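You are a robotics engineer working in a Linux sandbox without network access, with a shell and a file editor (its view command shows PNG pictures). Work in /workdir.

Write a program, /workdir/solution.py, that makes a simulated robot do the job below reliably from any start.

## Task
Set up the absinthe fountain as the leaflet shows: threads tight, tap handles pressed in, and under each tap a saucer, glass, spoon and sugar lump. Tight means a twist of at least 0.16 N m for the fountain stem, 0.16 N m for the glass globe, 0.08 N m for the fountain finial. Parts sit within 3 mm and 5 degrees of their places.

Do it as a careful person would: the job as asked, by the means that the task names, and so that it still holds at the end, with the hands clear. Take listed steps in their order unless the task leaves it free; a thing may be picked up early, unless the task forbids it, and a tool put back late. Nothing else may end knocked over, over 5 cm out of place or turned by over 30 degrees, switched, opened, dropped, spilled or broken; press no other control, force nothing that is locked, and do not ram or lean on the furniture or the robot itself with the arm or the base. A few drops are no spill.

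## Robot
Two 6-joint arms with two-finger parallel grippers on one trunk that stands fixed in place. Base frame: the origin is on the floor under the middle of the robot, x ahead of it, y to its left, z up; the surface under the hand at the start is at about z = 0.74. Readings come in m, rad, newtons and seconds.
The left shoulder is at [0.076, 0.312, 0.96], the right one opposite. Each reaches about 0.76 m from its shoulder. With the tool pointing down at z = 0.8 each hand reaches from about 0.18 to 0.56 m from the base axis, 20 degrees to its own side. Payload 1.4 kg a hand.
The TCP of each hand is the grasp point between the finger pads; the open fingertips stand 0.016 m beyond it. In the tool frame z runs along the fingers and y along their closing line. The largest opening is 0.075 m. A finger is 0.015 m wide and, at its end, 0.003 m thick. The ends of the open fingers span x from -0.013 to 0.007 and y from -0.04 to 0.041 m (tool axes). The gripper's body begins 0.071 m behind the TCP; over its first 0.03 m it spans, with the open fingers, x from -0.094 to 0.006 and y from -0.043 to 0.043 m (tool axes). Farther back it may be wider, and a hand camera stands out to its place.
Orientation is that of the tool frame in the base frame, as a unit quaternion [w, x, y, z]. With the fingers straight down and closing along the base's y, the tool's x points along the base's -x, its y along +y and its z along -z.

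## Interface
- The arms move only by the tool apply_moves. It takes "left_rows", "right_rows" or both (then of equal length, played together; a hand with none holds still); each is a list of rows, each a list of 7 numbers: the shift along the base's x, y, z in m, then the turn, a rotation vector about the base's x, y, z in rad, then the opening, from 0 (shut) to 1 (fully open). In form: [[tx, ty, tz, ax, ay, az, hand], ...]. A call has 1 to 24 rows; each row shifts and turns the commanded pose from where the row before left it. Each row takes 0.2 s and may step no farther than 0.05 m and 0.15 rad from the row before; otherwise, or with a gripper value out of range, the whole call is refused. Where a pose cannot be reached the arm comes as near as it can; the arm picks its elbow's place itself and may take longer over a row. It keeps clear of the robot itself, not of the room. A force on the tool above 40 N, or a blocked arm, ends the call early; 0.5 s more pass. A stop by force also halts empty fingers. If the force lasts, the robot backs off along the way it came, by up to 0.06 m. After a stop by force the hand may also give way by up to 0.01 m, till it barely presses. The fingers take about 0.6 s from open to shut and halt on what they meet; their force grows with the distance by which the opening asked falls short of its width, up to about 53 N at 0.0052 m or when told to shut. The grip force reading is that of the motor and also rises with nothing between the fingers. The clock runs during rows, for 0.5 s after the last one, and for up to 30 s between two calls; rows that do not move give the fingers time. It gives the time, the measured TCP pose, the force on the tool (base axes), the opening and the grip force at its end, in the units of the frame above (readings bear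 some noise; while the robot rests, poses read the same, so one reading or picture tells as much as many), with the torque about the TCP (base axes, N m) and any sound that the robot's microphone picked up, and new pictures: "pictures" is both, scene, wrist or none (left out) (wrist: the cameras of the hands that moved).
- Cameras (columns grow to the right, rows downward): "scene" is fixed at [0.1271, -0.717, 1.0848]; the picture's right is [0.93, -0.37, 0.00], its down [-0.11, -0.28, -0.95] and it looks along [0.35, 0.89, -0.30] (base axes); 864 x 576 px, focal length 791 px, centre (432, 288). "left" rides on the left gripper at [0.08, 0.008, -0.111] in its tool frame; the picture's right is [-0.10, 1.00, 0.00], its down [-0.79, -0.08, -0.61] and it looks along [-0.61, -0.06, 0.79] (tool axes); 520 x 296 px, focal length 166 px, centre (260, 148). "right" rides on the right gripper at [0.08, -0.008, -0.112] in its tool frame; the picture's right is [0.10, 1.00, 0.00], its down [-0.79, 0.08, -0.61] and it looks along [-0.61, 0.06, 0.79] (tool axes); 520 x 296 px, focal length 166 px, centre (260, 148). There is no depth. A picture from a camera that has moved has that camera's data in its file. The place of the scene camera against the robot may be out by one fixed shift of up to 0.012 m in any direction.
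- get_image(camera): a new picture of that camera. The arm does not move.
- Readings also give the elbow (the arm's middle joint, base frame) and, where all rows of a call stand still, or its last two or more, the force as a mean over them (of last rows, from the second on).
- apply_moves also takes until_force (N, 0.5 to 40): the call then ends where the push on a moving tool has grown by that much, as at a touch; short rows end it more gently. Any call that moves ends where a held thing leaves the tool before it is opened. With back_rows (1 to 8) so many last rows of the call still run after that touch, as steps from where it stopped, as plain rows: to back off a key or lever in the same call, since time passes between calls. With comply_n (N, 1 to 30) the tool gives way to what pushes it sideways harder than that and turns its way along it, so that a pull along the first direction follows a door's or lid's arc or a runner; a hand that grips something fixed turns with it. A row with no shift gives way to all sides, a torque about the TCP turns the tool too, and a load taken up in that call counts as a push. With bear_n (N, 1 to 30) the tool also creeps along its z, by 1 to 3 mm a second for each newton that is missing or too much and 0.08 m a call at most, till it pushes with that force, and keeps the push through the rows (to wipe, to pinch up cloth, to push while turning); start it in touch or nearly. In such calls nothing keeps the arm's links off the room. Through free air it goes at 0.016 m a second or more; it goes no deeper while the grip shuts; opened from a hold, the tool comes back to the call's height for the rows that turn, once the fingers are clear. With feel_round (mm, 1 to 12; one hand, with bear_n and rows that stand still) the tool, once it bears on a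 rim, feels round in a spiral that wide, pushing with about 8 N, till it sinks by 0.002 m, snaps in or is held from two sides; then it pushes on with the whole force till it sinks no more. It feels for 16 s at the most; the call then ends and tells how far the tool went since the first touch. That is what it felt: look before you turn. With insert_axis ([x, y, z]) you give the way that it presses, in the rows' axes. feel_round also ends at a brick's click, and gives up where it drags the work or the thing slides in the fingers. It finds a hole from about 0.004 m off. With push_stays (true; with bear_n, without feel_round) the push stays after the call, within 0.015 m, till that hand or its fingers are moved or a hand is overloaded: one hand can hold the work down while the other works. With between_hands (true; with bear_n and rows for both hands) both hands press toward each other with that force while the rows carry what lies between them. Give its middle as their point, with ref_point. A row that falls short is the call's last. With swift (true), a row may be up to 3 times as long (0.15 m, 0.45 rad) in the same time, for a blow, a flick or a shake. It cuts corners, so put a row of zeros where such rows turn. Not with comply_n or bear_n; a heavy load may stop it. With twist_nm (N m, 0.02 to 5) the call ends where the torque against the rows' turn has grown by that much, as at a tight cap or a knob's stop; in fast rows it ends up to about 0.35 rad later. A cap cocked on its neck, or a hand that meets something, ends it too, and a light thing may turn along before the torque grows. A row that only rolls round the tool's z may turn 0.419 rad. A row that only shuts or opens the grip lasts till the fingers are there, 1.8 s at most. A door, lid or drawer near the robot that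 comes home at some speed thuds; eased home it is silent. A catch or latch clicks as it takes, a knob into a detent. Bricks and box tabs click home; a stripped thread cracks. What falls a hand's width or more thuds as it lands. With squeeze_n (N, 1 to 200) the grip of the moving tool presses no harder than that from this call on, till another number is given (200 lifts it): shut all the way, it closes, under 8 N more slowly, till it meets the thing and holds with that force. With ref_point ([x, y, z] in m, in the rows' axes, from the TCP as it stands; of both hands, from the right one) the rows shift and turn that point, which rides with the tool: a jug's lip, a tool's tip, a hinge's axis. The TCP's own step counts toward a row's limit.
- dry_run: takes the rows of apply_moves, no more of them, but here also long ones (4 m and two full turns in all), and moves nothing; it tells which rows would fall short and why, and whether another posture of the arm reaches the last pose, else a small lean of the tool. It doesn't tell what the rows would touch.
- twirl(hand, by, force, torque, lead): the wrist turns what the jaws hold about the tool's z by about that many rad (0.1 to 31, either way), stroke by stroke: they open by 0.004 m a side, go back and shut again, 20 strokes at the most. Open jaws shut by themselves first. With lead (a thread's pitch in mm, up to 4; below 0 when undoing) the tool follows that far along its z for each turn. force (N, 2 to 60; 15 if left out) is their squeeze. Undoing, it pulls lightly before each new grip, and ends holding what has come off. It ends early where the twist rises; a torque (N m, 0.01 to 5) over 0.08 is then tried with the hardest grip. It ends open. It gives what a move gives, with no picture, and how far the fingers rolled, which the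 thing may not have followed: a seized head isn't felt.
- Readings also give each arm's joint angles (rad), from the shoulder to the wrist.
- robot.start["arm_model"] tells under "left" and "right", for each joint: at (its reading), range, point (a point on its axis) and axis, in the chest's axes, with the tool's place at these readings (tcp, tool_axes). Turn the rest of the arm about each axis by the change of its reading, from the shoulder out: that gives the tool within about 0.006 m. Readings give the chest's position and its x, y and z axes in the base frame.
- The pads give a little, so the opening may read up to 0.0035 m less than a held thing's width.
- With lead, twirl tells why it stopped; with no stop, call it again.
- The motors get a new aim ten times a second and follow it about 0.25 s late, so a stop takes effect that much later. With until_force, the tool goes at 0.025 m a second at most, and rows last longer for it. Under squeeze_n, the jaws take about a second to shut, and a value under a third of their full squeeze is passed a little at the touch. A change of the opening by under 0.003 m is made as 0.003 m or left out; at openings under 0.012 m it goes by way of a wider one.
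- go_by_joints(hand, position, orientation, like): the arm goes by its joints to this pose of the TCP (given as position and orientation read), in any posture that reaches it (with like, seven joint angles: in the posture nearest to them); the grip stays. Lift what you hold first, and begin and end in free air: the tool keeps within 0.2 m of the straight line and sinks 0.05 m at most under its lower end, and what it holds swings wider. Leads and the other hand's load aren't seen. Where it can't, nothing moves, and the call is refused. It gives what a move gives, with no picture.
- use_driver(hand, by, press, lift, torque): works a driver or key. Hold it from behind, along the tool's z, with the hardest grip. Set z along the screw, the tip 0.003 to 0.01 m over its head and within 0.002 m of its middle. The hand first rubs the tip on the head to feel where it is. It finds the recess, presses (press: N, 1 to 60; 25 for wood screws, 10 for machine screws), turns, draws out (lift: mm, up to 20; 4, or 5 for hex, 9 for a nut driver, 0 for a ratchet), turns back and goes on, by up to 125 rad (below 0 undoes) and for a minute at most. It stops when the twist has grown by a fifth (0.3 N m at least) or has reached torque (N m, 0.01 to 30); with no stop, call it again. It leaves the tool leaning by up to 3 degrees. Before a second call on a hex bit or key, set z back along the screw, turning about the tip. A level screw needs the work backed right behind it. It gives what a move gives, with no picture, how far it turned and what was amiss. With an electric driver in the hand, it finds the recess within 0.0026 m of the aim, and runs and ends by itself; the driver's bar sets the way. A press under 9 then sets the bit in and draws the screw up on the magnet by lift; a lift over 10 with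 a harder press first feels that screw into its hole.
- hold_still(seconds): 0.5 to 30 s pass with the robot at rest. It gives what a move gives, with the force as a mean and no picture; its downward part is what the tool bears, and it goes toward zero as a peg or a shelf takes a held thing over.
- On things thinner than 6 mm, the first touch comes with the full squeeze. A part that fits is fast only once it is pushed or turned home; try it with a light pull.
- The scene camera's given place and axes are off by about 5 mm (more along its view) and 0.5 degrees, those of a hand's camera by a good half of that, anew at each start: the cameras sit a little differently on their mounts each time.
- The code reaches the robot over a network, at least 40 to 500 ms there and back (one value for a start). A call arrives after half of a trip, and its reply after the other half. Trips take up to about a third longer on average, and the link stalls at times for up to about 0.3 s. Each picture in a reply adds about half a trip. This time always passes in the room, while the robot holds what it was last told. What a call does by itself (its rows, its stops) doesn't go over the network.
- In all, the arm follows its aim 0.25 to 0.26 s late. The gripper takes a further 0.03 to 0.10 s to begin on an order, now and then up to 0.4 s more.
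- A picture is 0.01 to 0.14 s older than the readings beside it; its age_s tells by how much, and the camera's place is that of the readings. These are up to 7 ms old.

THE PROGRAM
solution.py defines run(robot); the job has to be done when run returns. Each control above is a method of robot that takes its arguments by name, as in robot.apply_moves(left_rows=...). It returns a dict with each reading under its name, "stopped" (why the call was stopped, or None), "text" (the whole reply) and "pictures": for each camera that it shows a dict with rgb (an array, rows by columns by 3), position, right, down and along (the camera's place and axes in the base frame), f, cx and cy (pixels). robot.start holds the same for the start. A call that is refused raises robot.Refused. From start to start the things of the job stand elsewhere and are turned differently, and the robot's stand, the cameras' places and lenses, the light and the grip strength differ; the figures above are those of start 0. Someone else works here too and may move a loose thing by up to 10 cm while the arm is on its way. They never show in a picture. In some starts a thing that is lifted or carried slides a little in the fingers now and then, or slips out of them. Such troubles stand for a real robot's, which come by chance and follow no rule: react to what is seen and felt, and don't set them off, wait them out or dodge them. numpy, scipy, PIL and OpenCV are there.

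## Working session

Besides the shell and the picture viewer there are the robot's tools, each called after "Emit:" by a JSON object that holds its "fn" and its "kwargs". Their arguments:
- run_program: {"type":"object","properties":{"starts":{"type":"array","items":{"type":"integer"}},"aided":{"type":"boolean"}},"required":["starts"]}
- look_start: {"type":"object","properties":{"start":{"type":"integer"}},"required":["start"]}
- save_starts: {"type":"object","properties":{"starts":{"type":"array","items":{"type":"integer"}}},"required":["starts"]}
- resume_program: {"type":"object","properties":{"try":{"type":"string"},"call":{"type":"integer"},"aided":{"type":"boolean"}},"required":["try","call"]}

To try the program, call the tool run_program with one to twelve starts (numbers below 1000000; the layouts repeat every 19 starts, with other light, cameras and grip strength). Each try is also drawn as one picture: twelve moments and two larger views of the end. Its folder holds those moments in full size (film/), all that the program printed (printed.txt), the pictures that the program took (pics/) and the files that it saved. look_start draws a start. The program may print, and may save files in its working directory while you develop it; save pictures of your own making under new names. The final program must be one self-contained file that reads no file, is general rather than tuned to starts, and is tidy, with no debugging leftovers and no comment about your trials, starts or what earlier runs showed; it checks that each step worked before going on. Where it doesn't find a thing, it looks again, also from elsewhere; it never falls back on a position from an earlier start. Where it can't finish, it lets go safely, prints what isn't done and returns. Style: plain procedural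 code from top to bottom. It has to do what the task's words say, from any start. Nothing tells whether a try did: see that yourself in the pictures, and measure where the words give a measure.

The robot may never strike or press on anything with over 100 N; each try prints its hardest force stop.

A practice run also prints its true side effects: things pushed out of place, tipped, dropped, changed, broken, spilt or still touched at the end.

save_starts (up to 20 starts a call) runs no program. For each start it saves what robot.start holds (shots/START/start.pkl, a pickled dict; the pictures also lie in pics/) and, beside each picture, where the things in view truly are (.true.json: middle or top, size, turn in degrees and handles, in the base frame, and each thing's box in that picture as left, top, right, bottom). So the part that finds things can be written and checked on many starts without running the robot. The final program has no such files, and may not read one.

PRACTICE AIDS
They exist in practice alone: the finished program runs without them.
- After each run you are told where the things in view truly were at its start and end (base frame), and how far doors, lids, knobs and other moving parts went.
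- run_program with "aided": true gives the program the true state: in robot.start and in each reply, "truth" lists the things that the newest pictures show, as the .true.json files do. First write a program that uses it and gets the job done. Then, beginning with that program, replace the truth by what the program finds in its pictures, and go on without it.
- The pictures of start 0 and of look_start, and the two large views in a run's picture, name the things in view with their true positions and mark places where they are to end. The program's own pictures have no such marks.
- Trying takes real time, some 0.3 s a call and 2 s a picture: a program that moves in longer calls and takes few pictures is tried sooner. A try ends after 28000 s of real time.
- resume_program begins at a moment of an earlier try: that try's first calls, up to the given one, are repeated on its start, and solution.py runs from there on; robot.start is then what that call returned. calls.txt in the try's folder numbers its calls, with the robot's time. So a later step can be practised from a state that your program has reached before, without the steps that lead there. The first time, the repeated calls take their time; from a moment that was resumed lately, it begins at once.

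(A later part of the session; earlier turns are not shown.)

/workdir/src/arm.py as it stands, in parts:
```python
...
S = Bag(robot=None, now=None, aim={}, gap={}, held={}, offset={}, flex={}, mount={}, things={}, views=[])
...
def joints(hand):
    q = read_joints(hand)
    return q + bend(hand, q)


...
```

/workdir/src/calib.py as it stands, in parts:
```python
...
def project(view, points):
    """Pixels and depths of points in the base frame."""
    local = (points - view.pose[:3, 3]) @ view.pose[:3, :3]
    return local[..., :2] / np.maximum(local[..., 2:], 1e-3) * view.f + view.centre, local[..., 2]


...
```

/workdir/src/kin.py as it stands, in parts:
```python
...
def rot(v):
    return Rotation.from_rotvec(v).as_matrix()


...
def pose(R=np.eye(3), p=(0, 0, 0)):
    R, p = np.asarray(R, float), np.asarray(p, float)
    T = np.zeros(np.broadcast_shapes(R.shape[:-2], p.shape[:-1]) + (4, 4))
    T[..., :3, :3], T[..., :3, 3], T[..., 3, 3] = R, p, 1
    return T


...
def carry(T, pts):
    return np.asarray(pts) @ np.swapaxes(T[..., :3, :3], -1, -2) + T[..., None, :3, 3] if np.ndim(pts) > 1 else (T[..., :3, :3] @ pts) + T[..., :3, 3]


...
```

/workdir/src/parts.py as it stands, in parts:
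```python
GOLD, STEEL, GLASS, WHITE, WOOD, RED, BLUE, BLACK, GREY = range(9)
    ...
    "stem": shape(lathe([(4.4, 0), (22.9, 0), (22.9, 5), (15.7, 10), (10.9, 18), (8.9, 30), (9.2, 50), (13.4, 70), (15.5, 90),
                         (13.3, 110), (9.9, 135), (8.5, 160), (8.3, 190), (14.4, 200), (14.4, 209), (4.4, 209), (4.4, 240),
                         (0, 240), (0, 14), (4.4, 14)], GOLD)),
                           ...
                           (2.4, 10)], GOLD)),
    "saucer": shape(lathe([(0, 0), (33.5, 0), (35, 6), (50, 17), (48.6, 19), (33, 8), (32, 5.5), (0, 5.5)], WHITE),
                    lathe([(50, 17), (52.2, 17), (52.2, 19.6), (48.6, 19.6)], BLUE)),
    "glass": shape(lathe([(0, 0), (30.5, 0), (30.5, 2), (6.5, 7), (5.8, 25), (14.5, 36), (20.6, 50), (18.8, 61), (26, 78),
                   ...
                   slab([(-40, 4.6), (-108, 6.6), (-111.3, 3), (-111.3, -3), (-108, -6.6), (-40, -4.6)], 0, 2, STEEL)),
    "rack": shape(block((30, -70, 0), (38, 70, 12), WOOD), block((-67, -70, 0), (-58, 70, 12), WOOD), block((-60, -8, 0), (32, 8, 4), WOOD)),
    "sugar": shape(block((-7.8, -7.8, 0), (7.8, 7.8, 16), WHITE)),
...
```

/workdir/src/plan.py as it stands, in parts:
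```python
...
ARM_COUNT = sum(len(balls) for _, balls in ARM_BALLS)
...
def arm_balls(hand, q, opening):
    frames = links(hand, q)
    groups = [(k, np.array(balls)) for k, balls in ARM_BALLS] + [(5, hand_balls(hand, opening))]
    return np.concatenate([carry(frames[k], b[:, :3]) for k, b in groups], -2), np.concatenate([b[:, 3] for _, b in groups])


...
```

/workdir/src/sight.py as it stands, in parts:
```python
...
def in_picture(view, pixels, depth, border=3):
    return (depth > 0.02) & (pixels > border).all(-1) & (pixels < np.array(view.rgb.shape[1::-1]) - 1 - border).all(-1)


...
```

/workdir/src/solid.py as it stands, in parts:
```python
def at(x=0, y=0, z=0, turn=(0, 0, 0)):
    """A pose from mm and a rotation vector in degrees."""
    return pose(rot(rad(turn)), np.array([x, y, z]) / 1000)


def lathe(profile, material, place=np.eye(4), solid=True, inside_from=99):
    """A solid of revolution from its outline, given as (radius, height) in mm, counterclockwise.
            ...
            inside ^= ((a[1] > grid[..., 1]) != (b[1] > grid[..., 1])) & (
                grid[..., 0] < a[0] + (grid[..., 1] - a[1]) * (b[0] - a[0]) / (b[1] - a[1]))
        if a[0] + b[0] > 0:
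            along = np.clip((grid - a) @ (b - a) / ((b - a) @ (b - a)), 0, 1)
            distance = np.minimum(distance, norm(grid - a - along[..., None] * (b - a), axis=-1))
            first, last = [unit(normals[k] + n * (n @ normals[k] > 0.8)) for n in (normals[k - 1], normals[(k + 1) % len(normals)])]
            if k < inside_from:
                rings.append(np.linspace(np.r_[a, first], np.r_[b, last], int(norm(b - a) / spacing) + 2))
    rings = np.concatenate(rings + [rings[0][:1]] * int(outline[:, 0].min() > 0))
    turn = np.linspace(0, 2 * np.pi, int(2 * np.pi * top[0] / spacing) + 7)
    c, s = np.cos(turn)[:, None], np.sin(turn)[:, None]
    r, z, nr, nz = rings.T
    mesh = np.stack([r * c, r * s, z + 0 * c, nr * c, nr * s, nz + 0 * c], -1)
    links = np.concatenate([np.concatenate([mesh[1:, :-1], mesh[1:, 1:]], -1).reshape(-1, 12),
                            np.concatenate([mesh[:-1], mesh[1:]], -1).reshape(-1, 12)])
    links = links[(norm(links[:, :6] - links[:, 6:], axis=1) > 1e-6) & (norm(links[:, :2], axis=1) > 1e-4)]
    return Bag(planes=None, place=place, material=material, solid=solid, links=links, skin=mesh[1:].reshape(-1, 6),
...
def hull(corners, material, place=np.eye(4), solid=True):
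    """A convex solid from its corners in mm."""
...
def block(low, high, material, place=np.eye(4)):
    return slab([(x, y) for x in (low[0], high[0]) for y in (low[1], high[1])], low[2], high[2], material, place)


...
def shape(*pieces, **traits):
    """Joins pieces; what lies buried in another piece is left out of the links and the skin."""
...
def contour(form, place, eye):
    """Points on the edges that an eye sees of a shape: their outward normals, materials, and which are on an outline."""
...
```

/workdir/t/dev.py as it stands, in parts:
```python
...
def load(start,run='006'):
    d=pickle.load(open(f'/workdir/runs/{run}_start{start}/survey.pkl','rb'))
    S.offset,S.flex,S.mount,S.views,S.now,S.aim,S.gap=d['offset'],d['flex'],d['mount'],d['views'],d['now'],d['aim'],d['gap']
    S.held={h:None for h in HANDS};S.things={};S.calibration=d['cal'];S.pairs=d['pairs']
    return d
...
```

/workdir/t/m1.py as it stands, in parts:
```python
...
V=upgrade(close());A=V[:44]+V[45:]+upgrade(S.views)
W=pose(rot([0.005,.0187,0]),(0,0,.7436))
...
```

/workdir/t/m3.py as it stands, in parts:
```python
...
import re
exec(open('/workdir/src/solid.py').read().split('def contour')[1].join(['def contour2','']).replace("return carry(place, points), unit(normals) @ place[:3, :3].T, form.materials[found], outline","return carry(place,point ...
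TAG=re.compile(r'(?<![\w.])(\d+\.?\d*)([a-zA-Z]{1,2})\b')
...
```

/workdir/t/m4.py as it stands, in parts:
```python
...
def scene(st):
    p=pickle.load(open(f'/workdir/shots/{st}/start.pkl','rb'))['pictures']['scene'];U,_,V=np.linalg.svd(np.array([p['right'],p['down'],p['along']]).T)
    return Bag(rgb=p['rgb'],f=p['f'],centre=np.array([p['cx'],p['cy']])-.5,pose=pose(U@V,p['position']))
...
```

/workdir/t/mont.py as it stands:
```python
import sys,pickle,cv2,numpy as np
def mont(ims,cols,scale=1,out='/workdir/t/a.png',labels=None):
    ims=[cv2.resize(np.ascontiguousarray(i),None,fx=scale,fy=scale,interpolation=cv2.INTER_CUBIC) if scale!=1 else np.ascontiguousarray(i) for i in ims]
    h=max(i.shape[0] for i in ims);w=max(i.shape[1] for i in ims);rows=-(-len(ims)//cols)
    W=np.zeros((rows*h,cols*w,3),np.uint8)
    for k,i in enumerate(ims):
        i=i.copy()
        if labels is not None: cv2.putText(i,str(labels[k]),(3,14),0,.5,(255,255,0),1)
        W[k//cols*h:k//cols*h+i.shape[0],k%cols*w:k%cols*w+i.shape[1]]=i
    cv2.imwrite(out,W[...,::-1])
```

View /workdir/t/a.png

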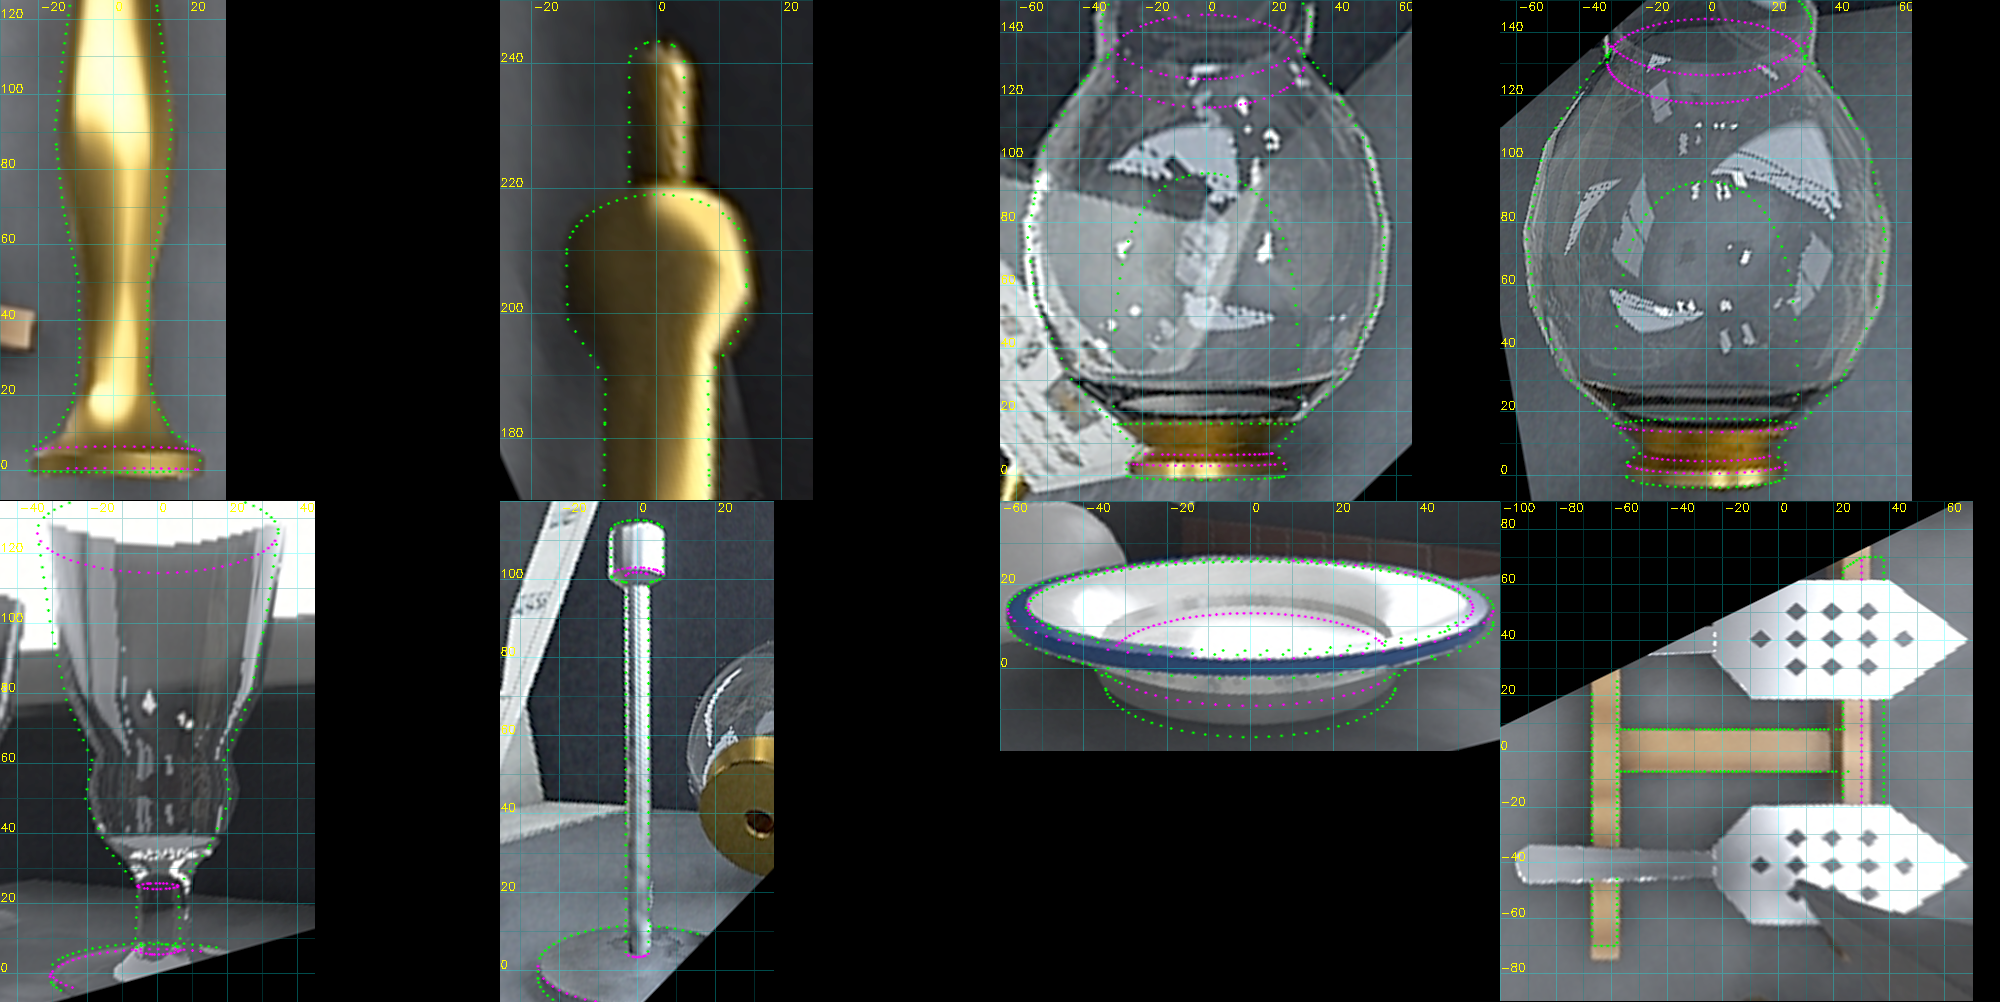

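```bash
cd /workdir; python3 - <<'EOF'
s=open('/workdir/src/solid.py').read()
s=s.replace("int(outline[:, 0].min() > 0))","int(outline[:, 0].min() > 0 and inside_from > len(outline)))")
open('/workdir/src/solid.py','w').write(s)
s=open('/workdir/src/parts.py').read()
s=s.replace("(14.4, 200), (14.4, 209), (4.4, 209), (4.4, 240),","(14.4, 200), (14.4, 210), (4.2, 210), (4.2, 237), (3, 240),")
s=s.replace('''lathe([(0, 0), (33.5, 0), (35, 6), (50, 17), (48.6, 19), (33, 8), (32, 5.5), (0, 5.5)], WHITE),
                    lathe([(50, 17), (52.2, 17), (52.2, 19.6), (48.6, 19.6)], BLUE)''','''lathe([(0, 0), (34.5, 0), (35.5, 5), (50, 15.6), (48.6, 17.8), (33.5, 7.5), (32.5, 4.3), (0, 4.3)], WHITE),
                    lathe([(50, 15.6), (52.3, 15.6), (52.3, 18.2), (48.6, 18.2)], BLUE)''')
s=s.replace("block((30, -70, 0), (38, 70, 12), WOOD), block((-67, -70, 0), (-58, 70, 12), WOOD), block((-60, -8, 0), (32, 8, 4), WOOD)","block((40, -75, 0), (50, 75, 12), WOOD), block((-50, -75, 0), (-40, 75, 12), WOOD), block((-42, -8, 0), (42, 8, 4), WOOD)")
open('/workdir/src/parts.py','w').write(s)
EOF
cat > t/m6.py <<'EOF'
exec(open('/workdir/t/m1.py').read().split("if __name__")[0])
room=[shape(block((-250,-600,-30),(250,600,0),GREY)),shape(hull([(x,y,z) for y in (-210,210) for x,z in [(0,0),(148.5,257),(170,0)]],GREY)),shape(block((-30,-700,100),(0,700,130),GREY))]
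pl=[W@at(557,240,0,(0,0,1)),W@at(595,245,0,(0,0,1)),W@at(810,640,0,(0,0,1))]
ims=[]
for v in (S.views[2],S.views[5],S.views[20],V[54],V[25],S.views[28]):
    im=cv2.resize(np.uint8(255*(v.rgb/255.)**.6),None,fx=1.45,fy=1.45,interpolation=cv2.INTER_CUBIC)
    for f,p in zip(room,pl):
        P=contour(f,p,v.pose[:3,3])[0];u,d=project(v,P)
        for a in u[in_picture(v,u,d)]: cv2.circle(im,tuple(np.int32(((a+.5)*1.45-.5)*16)),20,(0,255,0),-1,cv2.LINE_AA,4)
    ims.append(im[::-1,::-1])
mont(ims,2)
EOF
python3 t/m6.py
```

```text
(no output)
```

View /workdir/t/a.png

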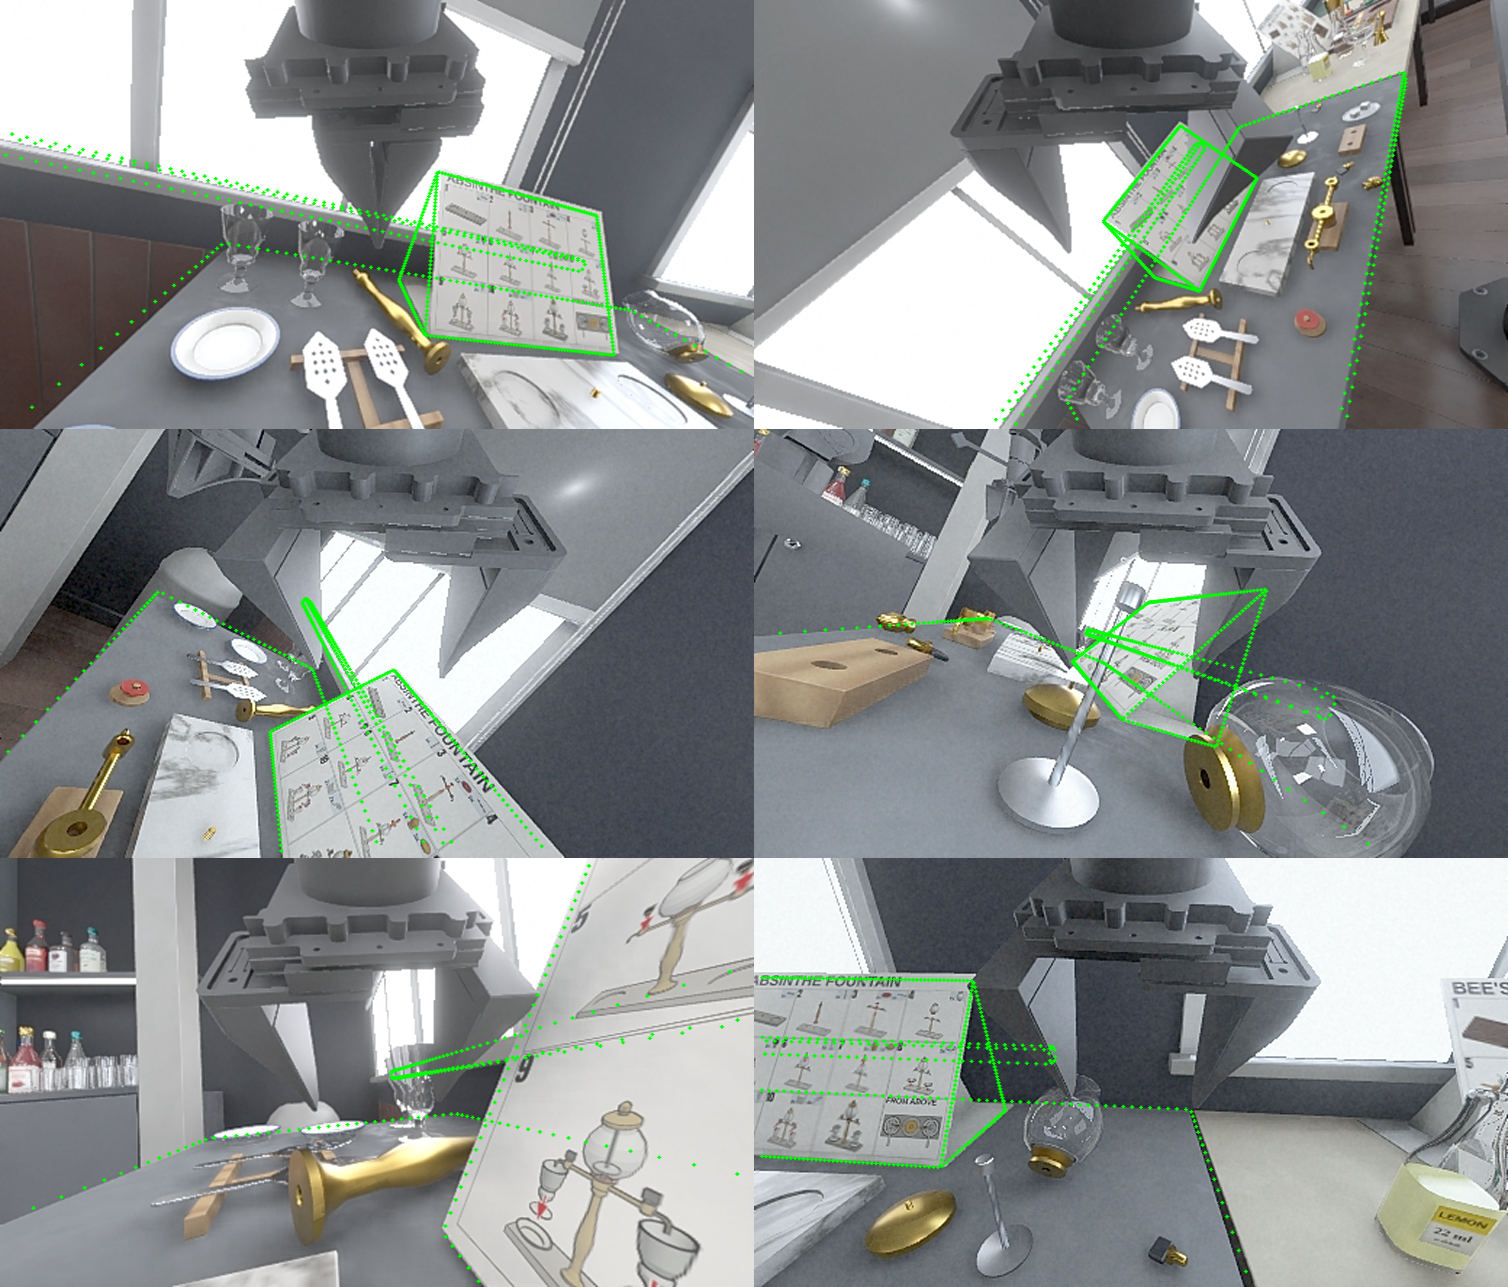

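```bash
cd /workdir; cat > t/h2.py <<'EOF'
exec(open('/workdir/t/dev.py').read())
exec(open('/workdir/t/m4.py').read().split("hand_mask=")[0].split("\n",1)[1])
ims=[]
for st,hand in [(0,'right'),(4,'right'),(11,'left'),(2,'right'),(7,'right'),(1,'left')]:
    load(st);v=scene(st);S.now=pickle.load(open(f'/workdir/shots/{st}/start.pkl','rb'))
    P,R=arm_balls(hand,joints(hand),.075);P=carry(pose(rot([0,-.016,0]),(0,0,0)),P-[.45,.24,.76])+[.443,.236,.765];u,d=project(v,P)
    m=np.zeros(v.rgb.shape[:2],np.uint8)
    for a,b,r in zip(u,d,R): cv2.circle(m,tuple(np.int32(a*16)),int(r/b*v.f*16),1,-1,8,4)
    im=np.uint8(255*(v.rgb/255.)**.6);im[(m>0)&(cv2.erode(m,np.ones((3,3)))==0)]=(0,255,0)
    c=u[ARM_COUNT+100];s=d[ARM_COUNT+100]/v.f/.0009
    ims.append(cv2.warpAffine(im,np.array([[s,0,250-s*c[0]],[0,s,290-s*c[1]]]),(500,460),flags=cv2.INTER_CUBIC))
mont(ims,3)
EOF
python3 t/h2.py
```

```text
(no output)
```

View /workdir/t/a.png

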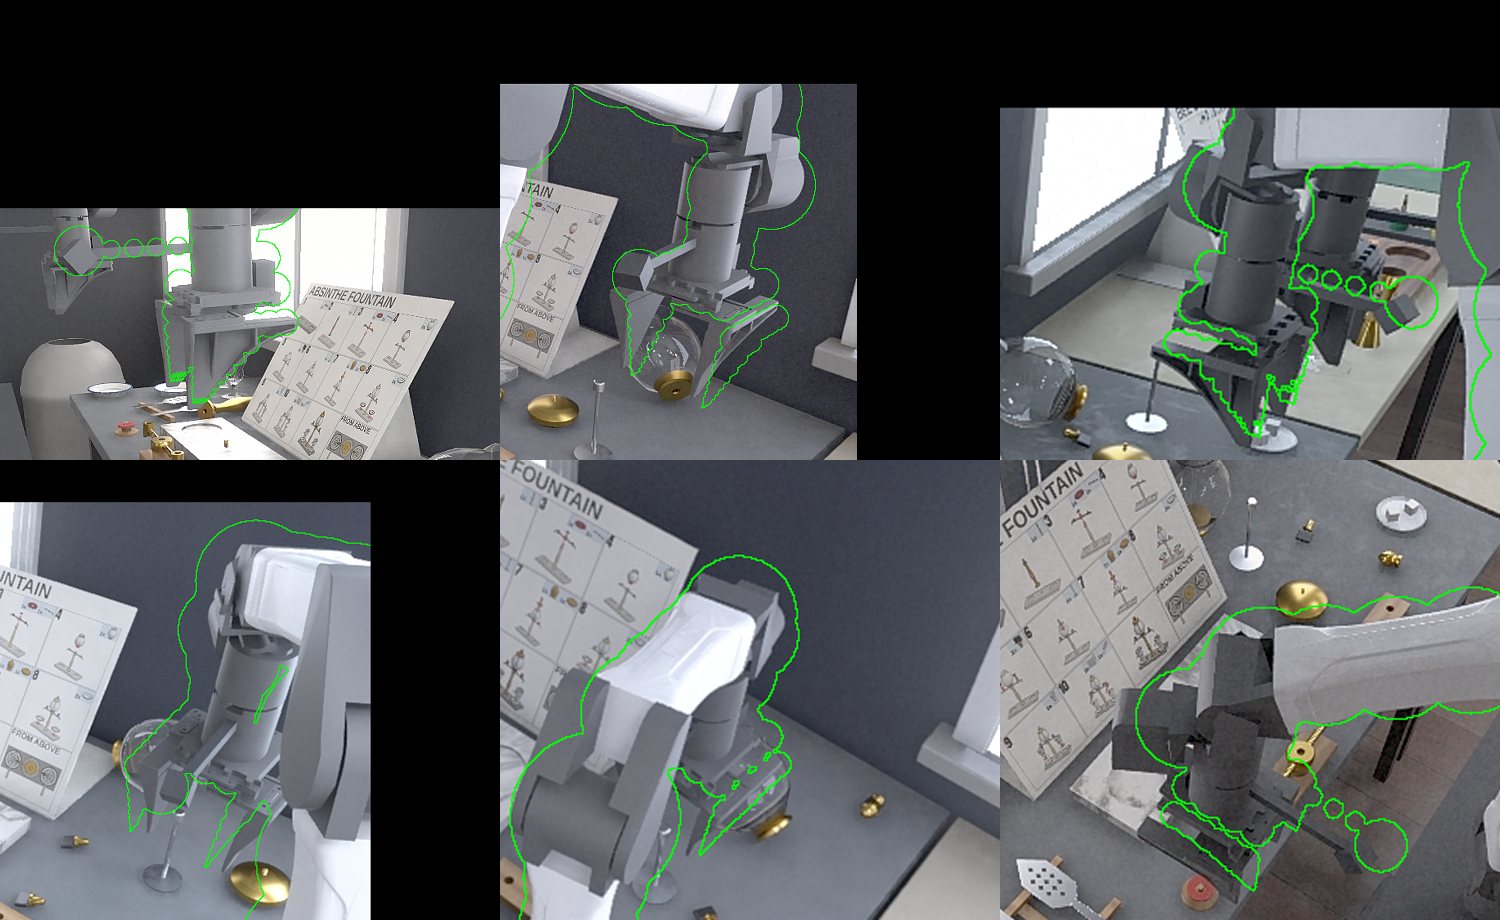

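```bash
cd /workdir; ls; wc -l src/*.py t/*.py
```

```text
pics
runs
shots
solution.py
src
start0
t
   112 src/arm.py
   121 src/calib.py
    13 src/head.py
    97 src/kin.py
    54 src/parts.py
   168 src/plan.py
   171 src/sight.py
   171 src/solid.py
    45 src/survey.py
    13 t/an1.py
    39 t/an2.py
    15 t/an3.py
     7 t/an4.py
    13 t/an5.py
    16 t/c1.py
    71 t/c2.py
    58 t/design.py
    64 t/dev.py
    43 t/ex1.py
    44 t/ex2.py
    52 t/ex3.py
     8 t/ex4.py
    51 t/ex5.py
     9 t/h1.py
    12 t/h2.py
    17 t/k0.py
    23 t/k1.py
    30 t/m1.py
    14 t/m2.py
    57 t/m3.py
    23 t/m4.py
     7 t/m5.py
    11 t/m6.py
     4 t/mk.py
    10 t/mont.py
    83 t/sfm.py
    15 t/tr.py
    12 t/v1.py
    16 t/v2.py
    17 t/v3.py
    21 t/v4.py
     6 t/v5.py
     7 t/v6.py
    14 t/v7.py
     8 t/v8.py
    23 t/v9.py
  1885 total
```

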